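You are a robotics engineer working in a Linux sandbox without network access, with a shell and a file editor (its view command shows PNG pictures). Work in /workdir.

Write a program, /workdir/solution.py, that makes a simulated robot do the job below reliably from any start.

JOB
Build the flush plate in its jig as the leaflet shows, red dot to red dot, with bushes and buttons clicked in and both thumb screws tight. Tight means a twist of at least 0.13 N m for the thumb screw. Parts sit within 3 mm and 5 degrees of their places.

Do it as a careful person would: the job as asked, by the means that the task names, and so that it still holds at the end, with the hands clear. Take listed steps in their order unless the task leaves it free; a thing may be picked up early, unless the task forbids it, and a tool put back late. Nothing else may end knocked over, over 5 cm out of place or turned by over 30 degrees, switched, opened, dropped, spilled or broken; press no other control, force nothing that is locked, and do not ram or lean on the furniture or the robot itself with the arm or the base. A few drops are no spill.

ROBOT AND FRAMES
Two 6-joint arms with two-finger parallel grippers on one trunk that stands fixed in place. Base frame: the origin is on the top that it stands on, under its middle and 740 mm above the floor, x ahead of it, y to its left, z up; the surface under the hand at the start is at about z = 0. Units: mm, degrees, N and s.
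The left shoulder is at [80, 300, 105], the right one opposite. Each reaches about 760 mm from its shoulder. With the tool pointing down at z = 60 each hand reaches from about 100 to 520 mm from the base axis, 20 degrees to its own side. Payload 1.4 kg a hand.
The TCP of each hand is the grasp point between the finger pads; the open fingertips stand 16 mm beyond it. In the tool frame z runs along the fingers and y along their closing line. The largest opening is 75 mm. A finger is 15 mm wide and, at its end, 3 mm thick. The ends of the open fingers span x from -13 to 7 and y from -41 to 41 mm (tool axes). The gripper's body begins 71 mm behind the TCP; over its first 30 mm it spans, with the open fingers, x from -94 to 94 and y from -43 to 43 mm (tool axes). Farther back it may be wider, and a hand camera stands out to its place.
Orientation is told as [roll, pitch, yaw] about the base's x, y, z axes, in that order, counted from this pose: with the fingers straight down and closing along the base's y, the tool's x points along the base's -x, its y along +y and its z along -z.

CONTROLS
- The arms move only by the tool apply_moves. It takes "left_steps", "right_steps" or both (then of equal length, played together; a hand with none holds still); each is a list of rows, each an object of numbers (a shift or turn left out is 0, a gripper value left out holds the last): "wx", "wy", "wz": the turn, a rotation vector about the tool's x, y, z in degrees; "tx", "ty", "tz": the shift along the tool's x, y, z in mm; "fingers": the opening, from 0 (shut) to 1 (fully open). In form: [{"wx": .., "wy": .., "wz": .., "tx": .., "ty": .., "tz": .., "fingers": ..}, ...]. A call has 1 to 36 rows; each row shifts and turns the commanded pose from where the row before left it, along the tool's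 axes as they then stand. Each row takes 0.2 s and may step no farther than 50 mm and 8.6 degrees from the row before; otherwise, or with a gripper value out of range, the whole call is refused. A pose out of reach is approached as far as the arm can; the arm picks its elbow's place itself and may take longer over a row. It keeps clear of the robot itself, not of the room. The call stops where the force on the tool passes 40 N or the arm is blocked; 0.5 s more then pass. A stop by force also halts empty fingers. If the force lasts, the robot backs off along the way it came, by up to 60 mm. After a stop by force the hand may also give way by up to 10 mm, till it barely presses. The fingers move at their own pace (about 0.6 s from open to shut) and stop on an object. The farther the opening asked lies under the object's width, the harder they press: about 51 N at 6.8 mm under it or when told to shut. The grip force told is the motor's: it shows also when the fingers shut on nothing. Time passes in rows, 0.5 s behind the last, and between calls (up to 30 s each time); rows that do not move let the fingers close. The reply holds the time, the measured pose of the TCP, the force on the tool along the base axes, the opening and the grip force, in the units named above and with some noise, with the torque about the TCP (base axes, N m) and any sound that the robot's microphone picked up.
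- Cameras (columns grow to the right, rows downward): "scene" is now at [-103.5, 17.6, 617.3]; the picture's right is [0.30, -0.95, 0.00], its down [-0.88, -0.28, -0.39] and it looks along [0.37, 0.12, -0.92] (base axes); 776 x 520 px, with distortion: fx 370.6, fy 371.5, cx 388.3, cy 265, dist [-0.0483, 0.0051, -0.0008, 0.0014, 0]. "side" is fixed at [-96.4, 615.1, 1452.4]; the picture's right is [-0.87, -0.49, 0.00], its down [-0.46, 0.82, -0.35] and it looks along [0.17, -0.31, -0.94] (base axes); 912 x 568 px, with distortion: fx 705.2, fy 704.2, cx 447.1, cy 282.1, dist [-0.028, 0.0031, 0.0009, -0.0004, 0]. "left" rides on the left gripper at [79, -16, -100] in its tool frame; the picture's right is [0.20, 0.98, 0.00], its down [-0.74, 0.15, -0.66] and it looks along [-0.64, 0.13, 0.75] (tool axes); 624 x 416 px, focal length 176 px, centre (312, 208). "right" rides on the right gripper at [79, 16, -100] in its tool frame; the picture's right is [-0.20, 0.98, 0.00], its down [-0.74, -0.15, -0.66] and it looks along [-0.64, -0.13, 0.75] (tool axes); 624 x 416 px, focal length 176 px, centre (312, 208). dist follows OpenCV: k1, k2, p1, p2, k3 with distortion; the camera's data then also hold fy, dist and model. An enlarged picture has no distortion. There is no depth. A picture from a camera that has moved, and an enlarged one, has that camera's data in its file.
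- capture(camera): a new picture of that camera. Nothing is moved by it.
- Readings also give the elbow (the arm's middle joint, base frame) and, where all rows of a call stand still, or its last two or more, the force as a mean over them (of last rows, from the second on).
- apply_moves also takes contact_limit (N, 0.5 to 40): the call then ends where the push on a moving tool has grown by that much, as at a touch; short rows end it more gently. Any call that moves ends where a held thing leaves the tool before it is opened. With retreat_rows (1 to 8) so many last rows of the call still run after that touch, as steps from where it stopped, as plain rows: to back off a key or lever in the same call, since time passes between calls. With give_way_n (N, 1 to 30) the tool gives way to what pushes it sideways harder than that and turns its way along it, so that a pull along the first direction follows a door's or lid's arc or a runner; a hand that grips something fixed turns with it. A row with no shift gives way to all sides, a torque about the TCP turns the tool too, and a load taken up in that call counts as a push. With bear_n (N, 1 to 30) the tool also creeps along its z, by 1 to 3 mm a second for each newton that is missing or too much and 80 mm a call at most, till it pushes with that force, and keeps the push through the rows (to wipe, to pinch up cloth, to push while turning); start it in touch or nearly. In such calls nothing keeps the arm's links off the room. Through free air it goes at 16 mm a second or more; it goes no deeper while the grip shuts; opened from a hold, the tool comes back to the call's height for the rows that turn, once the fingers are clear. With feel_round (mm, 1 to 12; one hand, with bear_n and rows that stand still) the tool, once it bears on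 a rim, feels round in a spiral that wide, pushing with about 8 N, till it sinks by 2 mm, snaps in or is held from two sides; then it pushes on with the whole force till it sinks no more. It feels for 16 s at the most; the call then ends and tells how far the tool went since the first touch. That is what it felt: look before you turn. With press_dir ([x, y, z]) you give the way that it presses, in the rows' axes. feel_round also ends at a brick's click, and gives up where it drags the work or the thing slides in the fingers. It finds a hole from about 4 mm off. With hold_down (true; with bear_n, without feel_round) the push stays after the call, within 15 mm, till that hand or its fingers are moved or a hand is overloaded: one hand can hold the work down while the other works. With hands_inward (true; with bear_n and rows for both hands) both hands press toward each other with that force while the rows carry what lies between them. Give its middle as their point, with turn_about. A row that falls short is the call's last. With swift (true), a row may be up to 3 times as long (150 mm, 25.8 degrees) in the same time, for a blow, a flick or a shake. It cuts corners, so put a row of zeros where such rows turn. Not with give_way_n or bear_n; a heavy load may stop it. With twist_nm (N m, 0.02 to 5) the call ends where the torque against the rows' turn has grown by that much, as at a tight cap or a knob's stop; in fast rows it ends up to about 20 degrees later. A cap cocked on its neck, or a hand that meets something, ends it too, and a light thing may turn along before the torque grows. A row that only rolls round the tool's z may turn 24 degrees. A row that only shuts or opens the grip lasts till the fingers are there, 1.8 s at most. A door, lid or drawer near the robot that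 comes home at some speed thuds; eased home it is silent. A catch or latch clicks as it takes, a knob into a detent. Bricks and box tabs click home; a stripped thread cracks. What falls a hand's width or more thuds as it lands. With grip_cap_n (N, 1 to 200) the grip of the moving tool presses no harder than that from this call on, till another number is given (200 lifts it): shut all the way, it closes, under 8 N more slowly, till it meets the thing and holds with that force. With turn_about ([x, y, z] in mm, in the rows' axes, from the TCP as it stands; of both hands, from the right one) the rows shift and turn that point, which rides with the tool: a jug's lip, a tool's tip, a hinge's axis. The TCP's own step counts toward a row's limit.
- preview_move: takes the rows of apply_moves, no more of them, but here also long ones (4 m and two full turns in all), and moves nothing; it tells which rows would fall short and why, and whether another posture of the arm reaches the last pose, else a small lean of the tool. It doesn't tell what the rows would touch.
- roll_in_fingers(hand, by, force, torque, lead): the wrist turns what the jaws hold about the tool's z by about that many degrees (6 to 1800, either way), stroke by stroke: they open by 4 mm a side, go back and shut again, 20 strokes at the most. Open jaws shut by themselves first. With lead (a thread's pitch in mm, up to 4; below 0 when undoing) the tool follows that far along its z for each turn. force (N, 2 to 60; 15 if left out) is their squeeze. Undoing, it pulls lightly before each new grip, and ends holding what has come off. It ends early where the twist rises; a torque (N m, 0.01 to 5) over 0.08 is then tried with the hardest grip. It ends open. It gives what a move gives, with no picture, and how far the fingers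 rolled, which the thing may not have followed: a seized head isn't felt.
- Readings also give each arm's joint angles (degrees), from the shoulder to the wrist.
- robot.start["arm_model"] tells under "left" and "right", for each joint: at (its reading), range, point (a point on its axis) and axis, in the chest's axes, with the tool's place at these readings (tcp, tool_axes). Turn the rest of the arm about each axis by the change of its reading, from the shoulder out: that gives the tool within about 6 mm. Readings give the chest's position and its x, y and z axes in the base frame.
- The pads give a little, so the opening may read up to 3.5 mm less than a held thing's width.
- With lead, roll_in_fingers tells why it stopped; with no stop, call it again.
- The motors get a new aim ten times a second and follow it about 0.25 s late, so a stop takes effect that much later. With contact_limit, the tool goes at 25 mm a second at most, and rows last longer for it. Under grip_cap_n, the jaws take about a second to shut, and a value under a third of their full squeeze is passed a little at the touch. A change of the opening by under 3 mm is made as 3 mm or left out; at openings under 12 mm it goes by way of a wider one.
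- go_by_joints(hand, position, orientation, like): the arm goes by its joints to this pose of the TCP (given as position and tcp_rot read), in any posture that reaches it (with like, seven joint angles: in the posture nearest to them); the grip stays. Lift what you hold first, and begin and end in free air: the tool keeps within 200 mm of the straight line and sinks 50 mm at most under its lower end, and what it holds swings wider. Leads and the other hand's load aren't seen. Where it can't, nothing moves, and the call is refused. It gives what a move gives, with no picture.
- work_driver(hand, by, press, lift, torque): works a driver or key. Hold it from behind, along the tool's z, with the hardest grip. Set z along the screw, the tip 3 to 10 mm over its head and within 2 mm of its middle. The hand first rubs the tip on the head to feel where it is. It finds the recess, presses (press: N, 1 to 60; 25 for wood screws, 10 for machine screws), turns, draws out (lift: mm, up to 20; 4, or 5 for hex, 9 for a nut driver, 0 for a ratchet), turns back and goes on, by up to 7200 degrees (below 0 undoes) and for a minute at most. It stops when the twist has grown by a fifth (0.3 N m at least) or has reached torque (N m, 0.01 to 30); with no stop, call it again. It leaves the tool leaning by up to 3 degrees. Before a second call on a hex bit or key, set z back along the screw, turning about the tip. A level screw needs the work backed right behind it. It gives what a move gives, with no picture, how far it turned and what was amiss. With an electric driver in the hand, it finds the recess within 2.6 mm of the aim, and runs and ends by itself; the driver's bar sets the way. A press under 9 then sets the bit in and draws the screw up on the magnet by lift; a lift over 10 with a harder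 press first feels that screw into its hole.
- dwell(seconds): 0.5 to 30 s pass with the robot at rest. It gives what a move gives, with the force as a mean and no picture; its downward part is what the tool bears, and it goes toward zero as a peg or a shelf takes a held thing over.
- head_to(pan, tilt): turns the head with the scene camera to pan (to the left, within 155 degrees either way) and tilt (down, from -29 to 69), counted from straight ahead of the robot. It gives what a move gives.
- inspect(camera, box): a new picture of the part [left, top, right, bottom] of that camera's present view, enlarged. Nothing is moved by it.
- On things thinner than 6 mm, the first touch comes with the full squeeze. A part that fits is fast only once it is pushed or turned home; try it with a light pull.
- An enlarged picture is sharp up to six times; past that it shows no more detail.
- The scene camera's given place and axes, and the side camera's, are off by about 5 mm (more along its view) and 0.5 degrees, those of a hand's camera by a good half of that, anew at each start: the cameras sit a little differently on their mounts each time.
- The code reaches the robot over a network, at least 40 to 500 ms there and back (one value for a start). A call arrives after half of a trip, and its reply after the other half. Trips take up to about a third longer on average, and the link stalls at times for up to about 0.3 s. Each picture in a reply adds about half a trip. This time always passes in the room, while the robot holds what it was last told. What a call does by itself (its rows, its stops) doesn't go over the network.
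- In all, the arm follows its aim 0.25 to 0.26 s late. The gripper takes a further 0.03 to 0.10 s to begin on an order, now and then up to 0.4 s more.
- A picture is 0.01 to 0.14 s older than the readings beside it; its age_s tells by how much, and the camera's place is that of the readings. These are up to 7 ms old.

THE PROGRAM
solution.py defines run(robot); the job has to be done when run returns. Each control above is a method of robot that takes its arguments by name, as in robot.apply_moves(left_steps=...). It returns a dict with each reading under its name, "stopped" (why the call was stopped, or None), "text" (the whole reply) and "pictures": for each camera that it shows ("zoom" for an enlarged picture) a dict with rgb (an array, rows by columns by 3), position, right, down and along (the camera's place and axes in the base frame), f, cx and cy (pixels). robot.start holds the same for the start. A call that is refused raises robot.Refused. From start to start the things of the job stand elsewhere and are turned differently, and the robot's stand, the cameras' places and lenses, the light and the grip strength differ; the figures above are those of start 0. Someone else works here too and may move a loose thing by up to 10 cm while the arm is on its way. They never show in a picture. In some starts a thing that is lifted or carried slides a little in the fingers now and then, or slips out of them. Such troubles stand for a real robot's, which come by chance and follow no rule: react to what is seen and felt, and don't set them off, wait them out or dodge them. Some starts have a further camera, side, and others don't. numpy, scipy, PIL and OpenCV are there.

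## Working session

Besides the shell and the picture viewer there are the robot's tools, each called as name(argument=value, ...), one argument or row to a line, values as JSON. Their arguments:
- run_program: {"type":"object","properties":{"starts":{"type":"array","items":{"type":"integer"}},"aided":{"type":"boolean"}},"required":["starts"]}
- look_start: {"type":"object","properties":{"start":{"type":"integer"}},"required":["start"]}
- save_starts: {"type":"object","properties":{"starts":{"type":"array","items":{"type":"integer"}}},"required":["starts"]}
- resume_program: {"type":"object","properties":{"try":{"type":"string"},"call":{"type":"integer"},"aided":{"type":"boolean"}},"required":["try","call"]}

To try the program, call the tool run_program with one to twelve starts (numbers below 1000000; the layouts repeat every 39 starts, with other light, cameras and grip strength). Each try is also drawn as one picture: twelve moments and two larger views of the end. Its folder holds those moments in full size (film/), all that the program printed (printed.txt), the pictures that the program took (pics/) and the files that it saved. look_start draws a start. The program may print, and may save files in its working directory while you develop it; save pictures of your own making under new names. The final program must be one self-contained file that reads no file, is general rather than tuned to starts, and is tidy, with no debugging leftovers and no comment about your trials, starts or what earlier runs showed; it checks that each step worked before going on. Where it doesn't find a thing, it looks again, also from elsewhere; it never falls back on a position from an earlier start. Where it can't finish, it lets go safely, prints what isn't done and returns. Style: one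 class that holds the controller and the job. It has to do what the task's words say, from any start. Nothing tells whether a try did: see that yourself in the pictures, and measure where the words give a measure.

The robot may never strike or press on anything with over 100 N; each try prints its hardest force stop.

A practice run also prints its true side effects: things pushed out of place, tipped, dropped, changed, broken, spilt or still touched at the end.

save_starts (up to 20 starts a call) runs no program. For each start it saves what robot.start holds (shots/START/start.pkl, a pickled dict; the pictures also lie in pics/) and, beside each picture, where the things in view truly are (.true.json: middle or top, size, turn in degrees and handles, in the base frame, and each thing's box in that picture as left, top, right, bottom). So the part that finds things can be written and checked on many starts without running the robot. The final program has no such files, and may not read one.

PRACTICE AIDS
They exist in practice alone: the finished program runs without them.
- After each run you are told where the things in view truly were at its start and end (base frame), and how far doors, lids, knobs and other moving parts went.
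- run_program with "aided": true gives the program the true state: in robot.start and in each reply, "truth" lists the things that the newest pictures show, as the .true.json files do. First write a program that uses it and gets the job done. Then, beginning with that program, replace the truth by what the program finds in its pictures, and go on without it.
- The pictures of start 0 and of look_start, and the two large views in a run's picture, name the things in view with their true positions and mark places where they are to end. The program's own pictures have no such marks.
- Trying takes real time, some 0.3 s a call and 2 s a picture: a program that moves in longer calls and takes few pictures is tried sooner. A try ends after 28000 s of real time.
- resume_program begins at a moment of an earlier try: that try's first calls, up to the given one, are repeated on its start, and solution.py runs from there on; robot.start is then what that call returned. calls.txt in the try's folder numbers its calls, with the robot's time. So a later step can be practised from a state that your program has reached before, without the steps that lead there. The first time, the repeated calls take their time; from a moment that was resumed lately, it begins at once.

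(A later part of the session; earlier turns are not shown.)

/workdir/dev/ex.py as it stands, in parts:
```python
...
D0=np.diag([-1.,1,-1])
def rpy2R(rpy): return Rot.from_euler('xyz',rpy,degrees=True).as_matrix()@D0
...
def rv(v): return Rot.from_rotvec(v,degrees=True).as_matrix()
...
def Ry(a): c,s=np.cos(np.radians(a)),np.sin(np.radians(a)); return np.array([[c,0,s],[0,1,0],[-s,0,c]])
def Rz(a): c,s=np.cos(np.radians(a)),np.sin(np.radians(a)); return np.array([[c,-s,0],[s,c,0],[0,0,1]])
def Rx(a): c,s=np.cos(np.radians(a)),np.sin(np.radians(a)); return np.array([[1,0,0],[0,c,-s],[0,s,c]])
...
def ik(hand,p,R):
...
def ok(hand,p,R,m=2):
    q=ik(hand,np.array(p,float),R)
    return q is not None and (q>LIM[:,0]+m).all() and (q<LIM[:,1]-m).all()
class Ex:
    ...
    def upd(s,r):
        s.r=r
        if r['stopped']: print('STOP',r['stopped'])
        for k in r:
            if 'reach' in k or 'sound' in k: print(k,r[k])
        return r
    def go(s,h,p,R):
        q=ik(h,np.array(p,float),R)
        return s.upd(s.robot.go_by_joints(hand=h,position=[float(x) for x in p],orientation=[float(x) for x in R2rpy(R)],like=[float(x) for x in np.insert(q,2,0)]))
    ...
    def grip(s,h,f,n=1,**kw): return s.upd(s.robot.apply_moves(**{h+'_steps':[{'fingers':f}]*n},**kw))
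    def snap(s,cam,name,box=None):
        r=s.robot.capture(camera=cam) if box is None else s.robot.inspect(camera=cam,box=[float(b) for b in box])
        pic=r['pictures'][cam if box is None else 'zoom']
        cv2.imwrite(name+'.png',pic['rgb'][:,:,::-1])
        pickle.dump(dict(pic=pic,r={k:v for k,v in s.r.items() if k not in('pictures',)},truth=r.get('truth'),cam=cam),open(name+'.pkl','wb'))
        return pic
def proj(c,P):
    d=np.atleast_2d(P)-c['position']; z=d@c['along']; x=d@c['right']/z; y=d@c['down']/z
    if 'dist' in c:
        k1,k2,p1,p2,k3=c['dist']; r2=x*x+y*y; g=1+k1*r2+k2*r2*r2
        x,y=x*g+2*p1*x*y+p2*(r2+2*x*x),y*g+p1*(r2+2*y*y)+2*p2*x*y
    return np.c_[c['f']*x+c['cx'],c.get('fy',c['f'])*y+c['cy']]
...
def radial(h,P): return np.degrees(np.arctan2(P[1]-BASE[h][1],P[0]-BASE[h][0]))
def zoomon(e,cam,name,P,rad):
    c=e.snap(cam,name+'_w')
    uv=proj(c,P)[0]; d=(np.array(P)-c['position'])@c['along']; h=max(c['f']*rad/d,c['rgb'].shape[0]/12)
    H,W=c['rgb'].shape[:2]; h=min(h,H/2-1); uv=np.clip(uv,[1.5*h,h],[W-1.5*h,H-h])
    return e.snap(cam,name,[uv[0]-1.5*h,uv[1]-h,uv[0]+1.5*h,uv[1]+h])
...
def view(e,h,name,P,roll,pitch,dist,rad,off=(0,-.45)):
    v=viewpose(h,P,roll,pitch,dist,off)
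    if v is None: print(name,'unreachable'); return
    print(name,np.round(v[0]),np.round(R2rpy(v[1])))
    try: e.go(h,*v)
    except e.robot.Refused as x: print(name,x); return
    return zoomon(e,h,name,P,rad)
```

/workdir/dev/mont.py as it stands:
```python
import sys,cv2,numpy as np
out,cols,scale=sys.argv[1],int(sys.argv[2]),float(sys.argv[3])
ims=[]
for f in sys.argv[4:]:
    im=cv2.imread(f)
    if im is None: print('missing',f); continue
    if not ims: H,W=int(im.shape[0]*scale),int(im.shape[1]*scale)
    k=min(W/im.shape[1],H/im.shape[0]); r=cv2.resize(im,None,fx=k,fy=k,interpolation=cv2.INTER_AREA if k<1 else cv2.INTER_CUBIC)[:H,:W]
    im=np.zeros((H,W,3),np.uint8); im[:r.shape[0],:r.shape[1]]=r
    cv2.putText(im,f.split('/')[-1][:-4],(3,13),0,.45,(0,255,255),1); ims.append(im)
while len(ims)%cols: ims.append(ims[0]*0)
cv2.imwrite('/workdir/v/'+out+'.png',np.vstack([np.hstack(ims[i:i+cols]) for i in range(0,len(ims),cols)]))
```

View /workdir/v/a.png

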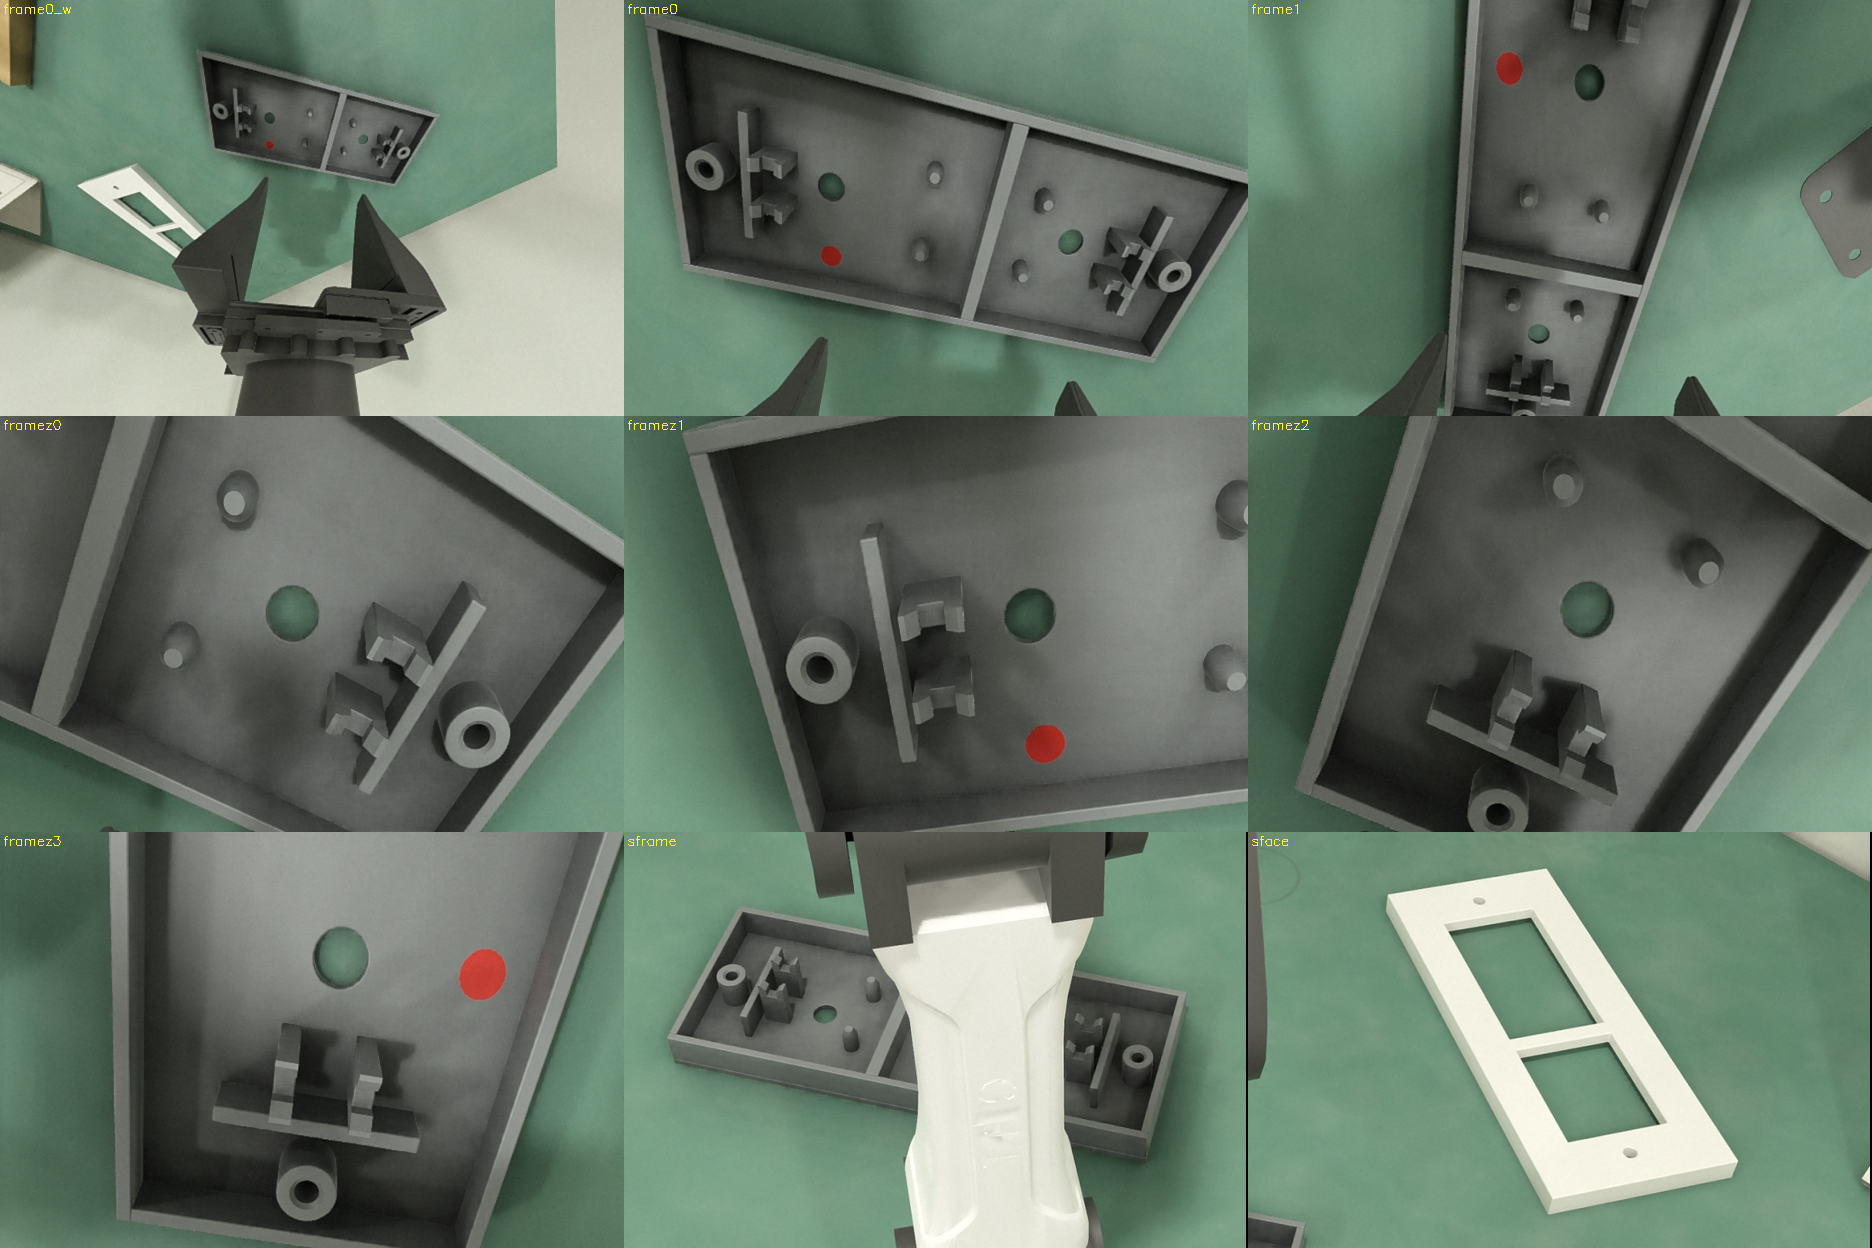

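```bash
cd /workdir; cat > solution.py <<'E'
import sys; sys.path.insert(0,'/workdir/dev')
from ex import *
def run(robot):
    e=Ex(robot)
    e.go('left',[160,560,200],rpy2R([0,-20,69]))
    e.go('right',[360,-300,200],rpy2R([0,-20,0]))
    T={}
    for t in robot.start['truth']: T.setdefault(t['name'],[]).append(t['centre'])
    print(T)
    def two(n,P,h,rad,L):
        for k,(ro,pt,d,o) in enumerate(L): view(e,h,f'{n}{k}',P,ro,pt,d,rad,(0,o))
    two('rocker',[385,-182,5],'right',24,[(0,0,170,-.6),(90,0,180,-.3),(-90,0,180,-.3),(0,-20,190,-.35)])
    two('rod',[239,-254,5],'right',24,[(90,0,180,-.3),(-90,0,180,-.3)])
    two('screw',[143,-47,11],'right',24,[(0,0,170,-.6),(90,0,180,-.3),(-90,0,180,-.3)])
    two('button',[405,-85,8],'right',45,[(0,0,180,-.5),(90,0,180,-.3)])
    two('spring',[289,-20,45],'right',30,[(0,0,180,-.5),(-90,0,180,-.3)])
    e.go('right',[160,-560,200],rpy2R([0,-20,-69]))
    two('bush',[181,124,9],'left',20,[(0,0,170,-.6),(90,0,180,-.3)])
    two('face',[462,659,7],'left',90,[(0,0,240,-.5),(90,0,240,-.5)])
    e.go('left',[160,560,200],rpy2R([0,-20,69]))
    e.upd(robot.head_to(pan=0,tilt=40))
    zoomon(e,'scene','sbush',[513,22,9],10)
    zoomon(e,'scene','sbutton',[457,170,8],10)
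    zoomon(e,'scene','srocker',[385,-182,5],10)
E
```

```text
(no output)
```

run_program(
  starts=[1],
  aided=true,
)

```text
start 1: the program ran to its end; ended at 44 s after 62 calls; force stops 0; side effects: none; picture: runs/008_start1/film.png
truly, at the start (base frame, mm): back frame middle [183.0, 529.0, 16.0], turned 61.0 degrees; face plate middle [462.0, 659.0, 7.0], turned -168.0 degrees; blue push rod middle [161.0, -158.0, 5.0], turned 95.0 degrees; rocker middle [76.0, 174.0, 5.0], turned -139.0 degrees; green push rod middle [239.0, -254.0, 5.0], turned 65.0 degrees; rocker middle [385.0, -182.0, 5.0], turned 75.0 degrees; spring middle [289.0, 60.0, 45.0], turned -90.0 degrees; spring middle [289.0, 20.0, 45.0], turned -90.0 degrees; spring middle [289.0, -20.0, 45.0], turned -90.0 degrees; spring middle [289.0, -60.0, 45.0], turned -90.0 degrees; guide bush middle [513.0, 22.0, 9.0], turned 112.0 degrees; thumb screw middle [275.0, -237.0, 11.0], turned 3.0 degrees; large button middle [457.0, 170.0, 8.0], turned -48.0 degrees; guide bush middle [181.0, 124.0, 9.0], turned -134.0 degrees; thumb screw middle [143.0, -47.0, 11.0], turned 102.0 degrees; small button middle [405.0, -85.0, 8.0], turned 93.0 degrees
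truly, at the end (base frame, mm): back frame middle [183.0, 529.0, 16.0], turned 61.0 degrees; face plate middle [462.0, 659.0, 7.0], turned -168.0 degrees; blue push rod middle [161.0, -158.0, 5.0], turned 95.0 degrees; rocker middle [76.0, 174.0, 5.0], turned -139.0 degrees; green push rod middle [239.0, -254.0, 5.0], turned 65.0 degrees; rocker middle [385.0, -182.0, 5.0], turned 75.0 degrees; spring middle [289.0, 60.0, 45.0], turned -90.0 degrees; spring middle [289.0, 20.0, 45.0], turned -90.0 degrees; spring middle [289.0, -20.0, 45.0], turned -90.0 degrees; spring middle [289.0, -60.0, 45.0], turned -90.0 degrees; guide bush middle [513.0, 22.0, 9.0], turned 112.0 degrees; thumb screw middle [275.0, -237.0, 11.0], turned 3.0 degrees; large button middle [457.0, 170.0, 8.0], turned -48.0 degrees; guide bush middle [181.0, 124.0, 9.0], turned -134.0 degrees; thumb screw middle [143.0, -47.0, 11.0], turned 102.0 degrees; small button middle [405.0, -85.0, 8.0], turned 93.0 degrees
{'back frame': [[183.0, 529.0, 16.0]], 'face plate': [[462.0, 659.0, 7.0]], 'blue push rod': [[161.0, -158.0, 5.0]], 'rocker': [[76.0, 174.0, 5.0], [385.0, -182.0, 5.0]], 'green push rod': [[239.0, -254.0, 5.0]], 'spring': [[289.0, 60.0, 45.0], [289.0, 20.0, 45.0], [289.0, -20.0, 45.0], [289.0, -60.0, 45.0]], 'guide bush': [[513.0, 22.0, 9.0], [181.0, 124.0, 9.0]], 'thumb screw': [[275.0, -237.0, 11.0], [143.0, -47.0, 11.0]], 'large button': [[457.0, 170.0, 8.0]], 'small button': [[405.0, -85.0, 8.0]]}
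rocker0 [ 435. -174.   71.] [ 0.  0. 20.]
rocker1 [ 384. -176.   68.] [  0.   0. 110.]
rocker2 [ 386. -188.   68.] [  0.   0. -70.]
rocker3 [ 370. -189.   79.] [  0. -20.  20.]
rod0 [ 238. -248.   68.] [  0.   0. 104.]
rod1 [ 240. -260.   68.] [  0.   0. -76.]
screw0 [168.  -2.  77.] [ 0.  0. 72.]
screw1 [137. -44.  74.] [  0.   0. 162.]
screw2 [149. -50.  74.] [  0.   0. -18.]
button0 [433. -76.  84.] [ 0. -5. 32.]
button1 [402. -79.  71.] [  0.   0. 122.]
spring0 [312.  -2. 121.] [ 0. -5. 51.]
spring1 [293. -25. 108.] [  0.   0. -39.]
bush0 [217.  88.  75.] [  0.   0. -55.]
bush1 [186. 128.  72.] [ 0.  0. 35.]
face0 [432. 637. 135.] [ -0. -25.  42.]
face1 [420. 649. 133.] [-15.   0. 132.]
```

```bash
cd /workdir/runs/008_start1; python3 ../../dev/mont.py a 4 .75 rocker?.png rod?.png screw?.png button?.png spring?.png bush?.png face?.png sbush.png sbutton.png srocker.png
```

```text
(no output)
```

View /workdir/v/a.png

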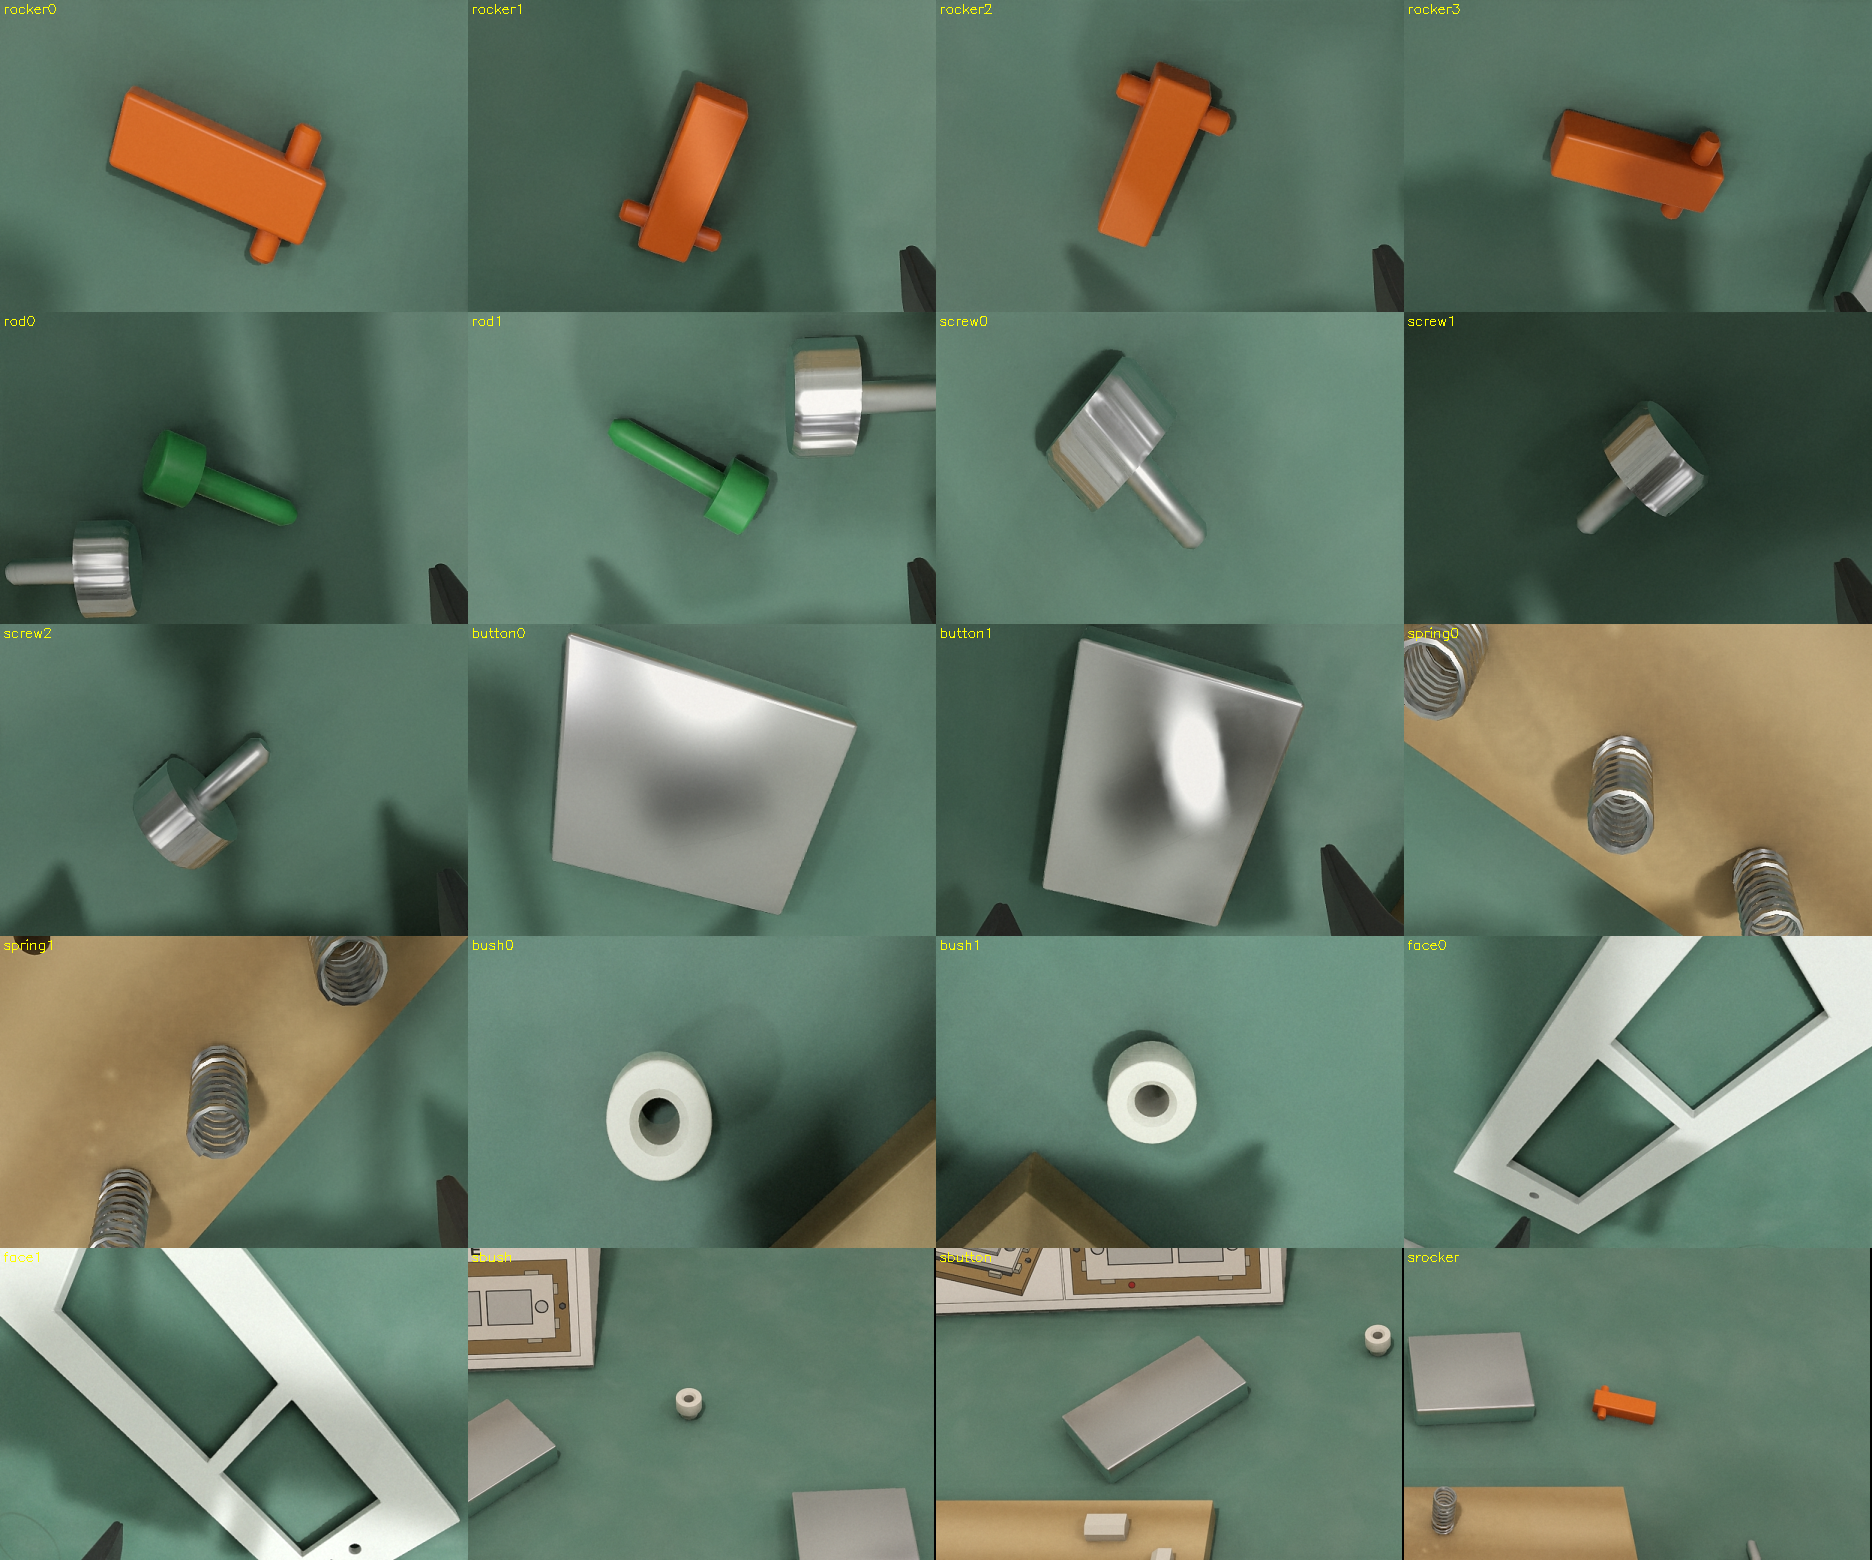

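```bash
cd /workdir; cat > dev/ba.py <<'E'
import sys; sys.path.insert(0,'/workdir/dev')
from ex import *
from scipy.optimize import least_squares
np.set_printoptions(precision=2,suppress=True,linewidth=160)
def camT(c): return np.c_[c['right'],c['down'],c['along']],np.array(c['position'])
def ba(views,model,par,T0,fixed={}):
    """views: {file:(offset,{name:uv})}; model(par)->{name:xyz}; T0=(centre,yaw)"""
    cams={f:pickle.load(open(f+'.pkl','rb'))['pic'] for f in views}
    keys=list(par); Ro=Rz(T0[1])
    def cam(f,x):
        c=dict(cams[f]); R,p=camT(c); R=Ro.T@R; p=Ro.T@(p-T0[0]); R=rv(x[:3])@R
        c.update(right=R[:,0],down=R[:,1],along=R[:,2],position=p+x[3:]); return c
    def res(x):
        M=model({**fixed,**dict(zip(keys,x))}); out=[]
        for i,(f,(off,obs)) in enumerate(views.items()):
            xi=x[len(keys)+6*i:][:6]; c=cam(f,xi)
            for n,uv in obs.items(): out+=list(proj(c,np.array(M[n],float))[0]-(np.array(uv)-off))
            out+=list(xi[:3]/6)+list(xi[3:]/20)
        return np.array(out)
    s=least_squares(res,np.r_[list(par.values()),np.zeros(6*len(views))],loss='soft_l1')
    print({k:round(float(v),2) for k,v in zip(keys,s.x)},'rms',np.sqrt(np.mean(s.fun**2)))
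    print(s.x[len(keys):].reshape(-1,6))
    return {f:cam(f,s.x[len(keys)+6*i:][:6]) for i,f in enumerate(views)}
if __name__=='__main__':
    d='runs/007_start6/'
    V={d+'frame0_w':((0,0),dict(cmp=(197,51),cmm=(213,149),cpm=(396,185),cpp=(439,115),hL=(269.5,118),hR=(363,139),dot=(269.5,145))),
    d+'frame0':((624,0),dict(bL=(707,166),hL=(831,187),dot=(831,256),pLp=(935,175),pLm=(921,255),pRp=(1046,205),pRm=(1023,277),hR=(1070,241),bR=(1175,275),rLp=(743,111),rLm=(750,237),rRp=(1169,217),rRm=(1120,315),dp=(1021,125),dm=(966,320),cmp=(646,15),cmm=(684,268),cpm=(1154,362))),
    d+'frame1':((1248,0),dict(dot=(1509,68),hL=(1589,82),pLm=(1528,199),pLp=(1603,215),pRm=(1515,305),pRp=(1578,317),hR=(1538,333),dm=(1464,258),dp=(1640,291),rRm=(1487,390),rRp=(1568,400))),
    d+'framez0':((0,416),dict(pRp=(234,502),pRm=(173,658),hR=(292,613),bR=(476,735),rRp=(478,603),rRm=(364,790),dm=(46,719))),
    d+'framez1':((624,416),dict(bL=(819,668),hL=(1029,615),dot=(1045,743),rLp=(869,541),rLm=(908,761),cmp=(683,433),pLm=(1236,680),pLp=(1239,516))),
    d+'framez2':((1248,416),dict(pRm=(1563,486),pRp=(1708,572),hR=(1587,609),bR=(1497,814),rRm=(1429,717),rRp=(1613,800),cpm=(1296,787))),
    d+'framez3':((0,832),dict(hL=(341,957),dot=(483,974),bL=(306,1191),rLp=(213,1113),rLm=(418,1146),cmp=(116,1219))),
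    d+'sframe':((624,832),dict(cmp=(739,908),cmm=(668,1038),cpp=(1189,990),cpm=(1148,1133),bL=(731,974),bR=(1137,1055),hL=(825,1014),pLp=(871,979),pLm=(850,1029),rRp=(1116,1014),rRm=(1094,1090)))}
    def model(p):
        class P: pass
        P.__dict__ if 0 else None
        g=p.get; M={}
        for a,sa in(('m',-1),('p',1)):
            for b,sb in(('m',-1),('p',1)): M['c'+a+b]=(130*sa,50*sb,g('H'))
            M['d'+a]=(g('dx'),g('dy')*sa,g('dz'))
            M['pL'+a]=(g('pL'),g('py')*sa,g('pz')); M['pR'+a]=(g('pR'),g('py')*sa,g('pz'))
            M['rL'+a]=(g('rL'),g('ry')*sa,g('rz')); M['rR'+a]=(g('rR'),g('ry')*sa,g('rz'))
        M['bL']=(-g('bx'),0,g('bz')); M['bR']=(g('bx'),0,g('bz')); M['hL']=(g('hL'),0,3); M['hR']=(g('hR'),0,3); M['dot']=(g('ox'),g('oy'),3)
        return M
    import itertools
    C=ba(V,model,dict(H=28,dx=17,dy=47,dz=28,pL=-17,pR=40,py=18,pz=20,rL=-97,rR=97,ry=28,rz=22,bx=115,bz=27,hL=-62,hR=62,ox=-60,oy=-30),(np.array([160,498,0.]),126))
    pickle.dump(C,open('v/framecams.pkl','wb'))
E
python3 dev/ba.py
```

```text
{'H': 20.47, 'dx': 16.57, 'dy': 45.44, 'dz': 21.36, 'pL': -15.48, 'pR': 39.26, 'py': 17.91, 'pz': 17.3, 'rL': -96.51, 'rR': 95.98, 'ry': 25.65, 'rz': 21.37, 'bx': 114.32, 'bz': 19.25, 'hL': -62.17, 'hR': 61.53, 'ox': -60.26, 'oy': -34.04} rms 6.703222291369015
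[[   0.1     1.48   -0.07   -4.3     3.76   -1.89]
 [   1.77    1.46    0.14   -5.24   -3.72   -1.38]
 [   1.36    0.48   -0.05  -10.42   -7.83   -5.42]
 [   1.2     1.64    0.05   -8.64   -2.21   -2.49]
 [   0.76    1.46    0.22   -0.35    2.23   -0.87]
 [   0.47    0.24   -0.15  -12.99   -6.56   -7.37]
 [   1.22    0.26    0.24    2.14    0.13   -4.03]
 [  35.95 -103.2  -144.14   83.58   73.08  255.8 ]]
```

```bash
cd /workdir; python3 - <<'E'
s=open('dev/ba.py').read()
s=s.replace("-(np.array(uv)-off))","-(np.array(uv)-off[:2])/(off[2] if len(off)>2 else 1))").replace("d+'sframe':((624,832),","d+'sframe':((624,832,.8),").replace("-off[:2])","-np.array(off[:2]))")
open('dev/ba.py','w').write(s)
E
python3 dev/ba.py
```

```text
{'H': 20.38, 'dx': 16.44, 'dy': 45.45, 'dz': 21.09, 'pL': -15.81, 'pR': 39.15, 'py': 17.91, 'pz': 17.14, 'rL': -96.5, 'rR': 95.9, 'ry': 25.66, 'rz': 21.28, 'bx': 114.21, 'bz': 19.25, 'hL': -62.17, 'hR': 61.45, 'ox': -60.28, 'oy': -33.98} rms 8.171307213927475
[[   0.09    1.45   -0.07   -4.42    3.77   -2.  ]
 [   1.75    1.38    0.16   -5.69   -3.64   -1.63]
 [   1.38    0.11   -0.06  -11.94   -7.88   -6.54]
 [   1.19    1.51    0.05   -9.17   -2.18   -2.63]
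 [   0.8     1.49    0.2    -0.19    2.09   -0.93]
 [   0.49    0.09   -0.14  -13.58   -6.64   -7.63]
 [   1.32    0.27    0.2     2.14   -0.25   -4.23]
 [  23.94 -105.91 -143.69  181.34   -8.47   57.05]]
```

```bash
cd /workdir; python3 - <<'E'
s=open('dev/ba.py').read()
a=s.index("dict(cmp=(739,908)"); b=s.index("\n",a)
s=s[:a]+"dict(cpm=(739,908),cpp=(668,1038),cmm=(1189,990),cmp=(1148,1133),bR=(731,974),bL=(1137,1055),hR=(825,1014),pRm=(871,979),pRp=(850,1029),rLm=(1116,1014),rLp=(1094,1090)))}"+s[b:]
open('dev/ba.py','w').write(s)
E
python3 dev/ba.py; cd runs/007_start6; python3 - <<'E'
import cv2,numpy as np
a=cv2.resize(cv2.imread('framez1.png')[80:380,140:440],None,fx=2.5,fy=2.5,interpolation=cv2.INTER_CUBIC)
b=cv2.resize(cv2.imread('sframe.png')[80:280,40:340],None,fx=3.75,fy=3.75,interpolation=cv2.INTER_CUBIC)
cv2.imwrite('/workdir/v/a.png',np.clip(np.hstack([a,b])*1.6,0,255))
E
```

```text
{'H': 20.87, 'dx': 17.27, 'dy': 45.44, 'dz': 22.48, 'pL': -14.09, 'pR': 39.82, 'py': 17.94, 'pz': 18.08, 'rL': -96.62, 'rR': 96.74, 'ry': 25.74, 'rz': 20.8, 'bx': 114.31, 'bz': 19.94, 'hL': -61.96, 'hR': 61.96, 'ox': -59.98, 'oy': -34.23} rms 1.2759071003721687
[[ 0.17  1.69 -0.1  -3.12  3.52 -1.28]
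 [ 1.83  1.98 -0.04 -2.37 -3.76 -0.42]
 [ 1.47  2.13 -0.02 -3.4  -8.51 -1.08]
 [ 1.2   2.51  0.04 -5.2  -2.19 -1.85]
 [ 0.63  0.9   0.38 -2.35  2.83 -0.43]
 [ 0.37  1.17 -0.15 -9.51 -6.27 -6.02]
 [ 0.61  0.81  0.48  4.3   2.49 -3.91]
 [-0.41  0.3  -0.27 -0.79 17.46 -2.94]][ WARN:0@0.061] global loadsave.cpp:1063 imwrite_ Unsupported depth image for selected encoder is fallbacked to CV_8U.
```

View /workdir/v/a.png

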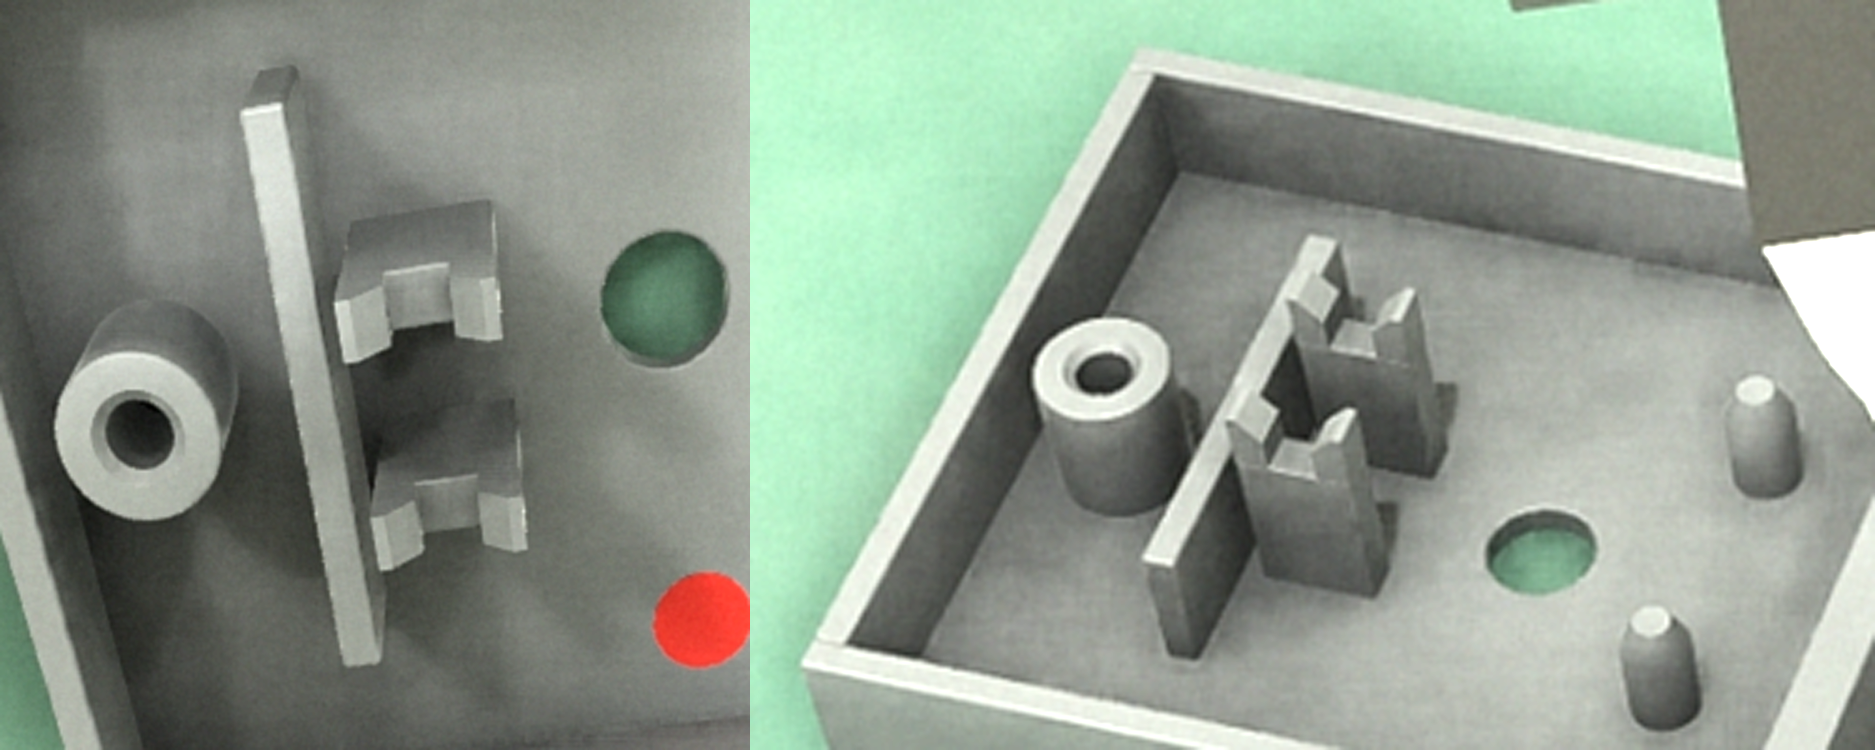

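```bash
cd /workdir; cat > solution.py <<'E'
import sys; sys.path.insert(0,'/workdir/dev')
from ex import *
def run(robot):
    e=Ex(robot)
    rng=np.random.default_rng(1)
    e.go('right',[160,-560,200],rpy2R([0,-20,-69]))
    e.upd(robot.head_to(pan=0,tilt=40))
    c=e.snap('scene','s0')['position']
    P=np.array([330.,0,330])
    d=P-c; d/=np.linalg.norm(d)
    z=np.array([.3,-1,0]); z-=d*(z@d); z/=np.linalg.norm(z)
    for n,R in [('y',np.c_[np.cross(d,z),d,z]),('ym',np.c_[np.cross(-d,z),-d,z]),('x',np.c_[-d,np.cross(z,-d),z]),('xm',np.c_[d,np.cross(z,d),z])]:
        if not ok('left',P,R): print(n,'no',ik('left',P,R)); continue
        e.go('left',P,R)
        for f in (0,.4):
            e.grip('left',f)
            zoomon(e,'scene',f'f{n}{int(f*10)}',P-R[:,2]*50,75)
        zoomon(e,'scene',f'f{n}t',P,20)
    e.go('left',[160,560,200],rpy2R([0,-20,69]))
    J=np.array([306,85,18.])
    zoomon(e,'scene','sjig',J,120)
    zoomon(e,'scene','srack',[275,-233,30],100)
    for h in ('left','right'):
        k=0
        while k<30:
            p=J+[rng.uniform(-70,70),rng.uniform(-130,130)-(0 if h=='left' else 100),rng.uniform(50,130)]
            R=Rz(radial(h,p))@Ry(rng.uniform(-30,15))@Rx(rng.uniform(-20,20))@Rz(rng.uniform(-110,110))@D0
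            if not ok(h,p,R,3): continue
            if (p+R@[79,0,-100])[2]<150: continue
            try: e.go(h,p,R)
            except robot.Refused as x: print('ref',p); continue
            e.snap(h,f'c{h}{k:02d}'); k+=1
        for f in (0,.2,.4,.7,1):
            e.grip(h,f); e.snap(h,f'g{h}{int(f*10):02d}',[162,100,462,300])
        sg=1 if h=='left' else -1
        e.go(h,[160,560*sg,200],rpy2R([0,-20,69*sg]))
E
```

```text
(no output)
```

run_program(
  starts=[6],
)

```text
start 6: the program ran to its end; ended at 125 s after 168 calls; force stops 0; side effects: none; picture: runs/009_start6/film.png
truly, at the start (base frame, mm): back frame middle [160.0, 498.0, 16.0], turned 126.0 degrees; face plate middle [503.0, 452.0, 7.0], turned -115.0 degrees; blue push rod middle [411.0, 18.0, 5.0], turned 102.0 degrees; rocker middle [127.0, -240.0, 5.0], turned -83.0 degrees; green push rod middle [105.0, -124.0, 5.0], turned -40.0 degrees; rocker middle [511.0, -401.0, 5.0], turned -71.0 degrees; spring middle [289.0, -140.0, 45.0], turned -90.0 degrees; spring middle [289.0, -180.0, 45.0], turned -90.0 degrees; spring middle [289.0, -220.0, 45.0], turned -90.0 degrees; spring middle [289.0, -260.0, 45.0], turned -90.0 degrees; guide bush middle [444.0, 148.0, 9.0], turned -119.0 degrees; thumb screw middle [404.0, -399.0, 11.0], turned 164.0 degrees; large button middle [488.0, 49.0, 8.0], turned -92.0 degrees; guide bush middle [461.0, -223.0, 9.0], turned -84.0 degrees; thumb screw middle [319.0, -100.0, 15.0], turned -81.0 degrees; small button middle [231.0, -460.0, 8.0], turned 44.0 degrees
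truly, at the end (base frame, mm): back frame middle [160.0, 498.0, 16.0], turned 126.0 degrees; face plate middle [503.0, 452.0, 7.0], turned -115.0 degrees; blue push rod middle [411.0, 18.0, 5.0], turned 102.0 degrees; rocker middle [127.0, -240.0, 5.0], turned -83.0 degrees; green push rod middle [105.0, -124.0, 5.0], turned -40.0 degrees; rocker middle [511.0, -401.0, 5.0], turned -71.0 degrees; spring middle [289.0, -140.0, 45.0], turned -90.0 degrees; spring middle [289.0, -180.0, 45.0], turned -90.0 degrees; spring middle [289.0, -220.0, 45.0], turned -90.0 degrees; spring middle [289.0, -260.0, 45.0], turned -90.0 degrees; guide bush middle [444.0, 148.0, 9.0], turned -119.0 degrees; thumb screw middle [404.0, -399.0, 11.0], turned 164.0 degrees; large button middle [488.0, 49.0, 8.0], turned -92.0 degrees; guide bush middle [461.0, -223.0, 9.0], turned -84.0 degrees; thumb screw middle [319.0, -100.0, 15.0], turned -81.0 degrees; small button middle [231.0, -460.0, 8.0], turned 44.0 degrees
ym no [  32.90419452  -11.75198846  140.76530831  -51.87790036   40.31690679
 -130.88373621]
x no [ 25.60795143  -0.48385856 130.08021208 -54.83425074  33.23689665
 142.07341926]
```

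```bash
cd /workdir/runs/009_start6; python3 ../../dev/mont.py a 3 .8 f*0.png f*4.png f*t.png
```

```text
(no output)
```

View /workdir/v/a.png

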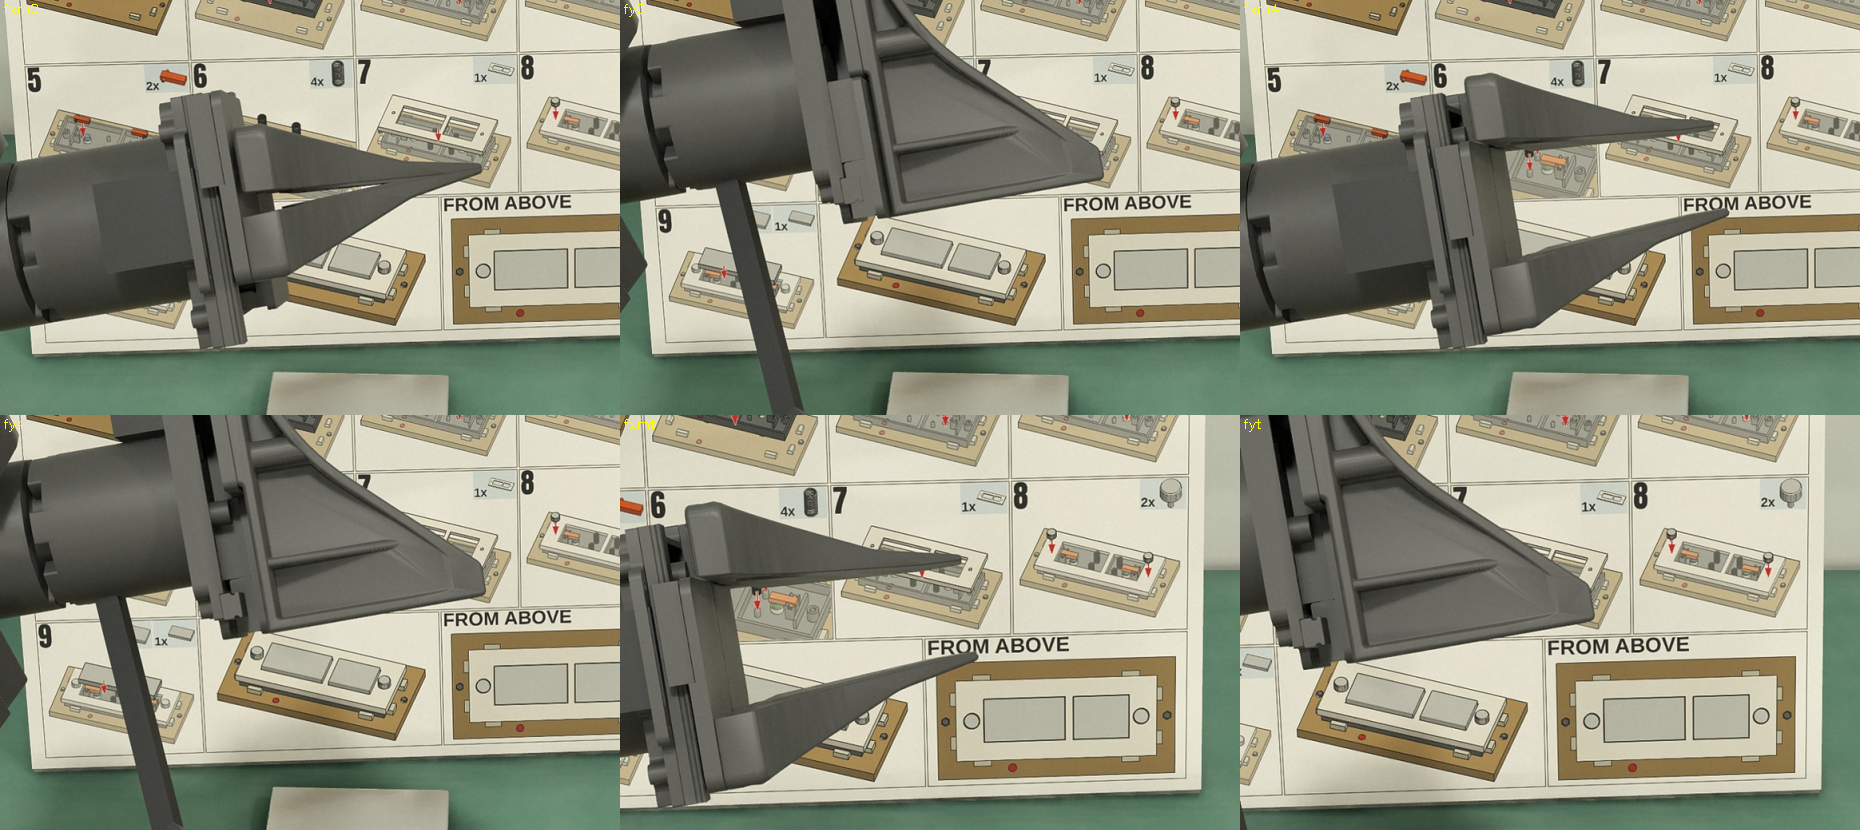

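```bash
cd /workdir; cat >> dev/ex.py <<'E'
def rectify(c,O,ex,ey,xr,yr,s=8,grid=10,gain=1):
    X,Y=np.meshgrid(np.arange(xr[0],xr[1],1/s),np.arange(yr[1],yr[0],-1/s))
    uv=proj(c,np.array(O)+X.reshape(-1,1)*np.array(ex)+Y.reshape(-1,1)*np.array(ey)).reshape(*X.shape,2).astype(np.float32)
    im=np.clip(cv2.remap(c['rgb'][:,:,::-1].copy(),uv[...,0],uv[...,1],cv2.INTER_CUBIC)*float(gain),0,255).astype(np.uint8)
    if grid:
        o=im.copy()
        for x in range(int(np.ceil(xr[0]/grid))*grid,int(xr[1]),grid):
            cv2.line(o,(int((x-xr[0])*s),0),(int((x-xr[0])*s),9999),(0,0,255),1); cv2.putText(im,str(x),(int((x-xr[0])*s)+2,12),0,.4,(0,255,255))
        for y in range(int(np.ceil(yr[0]/grid))*grid,int(yr[1]),grid):
            cv2.line(o,(0,int((yr[1]-y)*s)),(9999,int((yr[1]-y)*s)),(0,0,255),1); cv2.putText(im,str(y),(2,int((yr[1]-y)*s)-2),0,.4,(0,255,255))
        im=cv2.addWeighted(im,.7,o,.3,0)
    return im
def load(f):
    d=pickle.load(open(f+'.pkl','rb')); return d
E
python3 - <<'E'
import sys; sys.path.insert(0,'/workdir/dev')
from ex import *
ims=[]
for n,ax,xr in [('fyt',0,(-80,30)),('fxm0',1,(-35,35)),('fxm4',1,(-45,45))]:
    d=load('runs/009_start6/'+n); p=np.array(d['r']['left_position']); R=rpy2R(d['r']['left_tcp_rot']); print(d['r']['left_grip_width'])
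    ims.append(rectify(d['pic'],p,R[:,ax],-R[:,2],xr,(-25,80),7,gain=1.4))
cv2.imwrite('v/a.png',np.hstack(ims))
E
cd runs/009_start6;  python3 ../../dev/mont.py b 3 1 gleft00.png gleft04.png gright02.png cleft01.png cleft02.png cright03.png
```

```text
30.0
0.0
30.0
```

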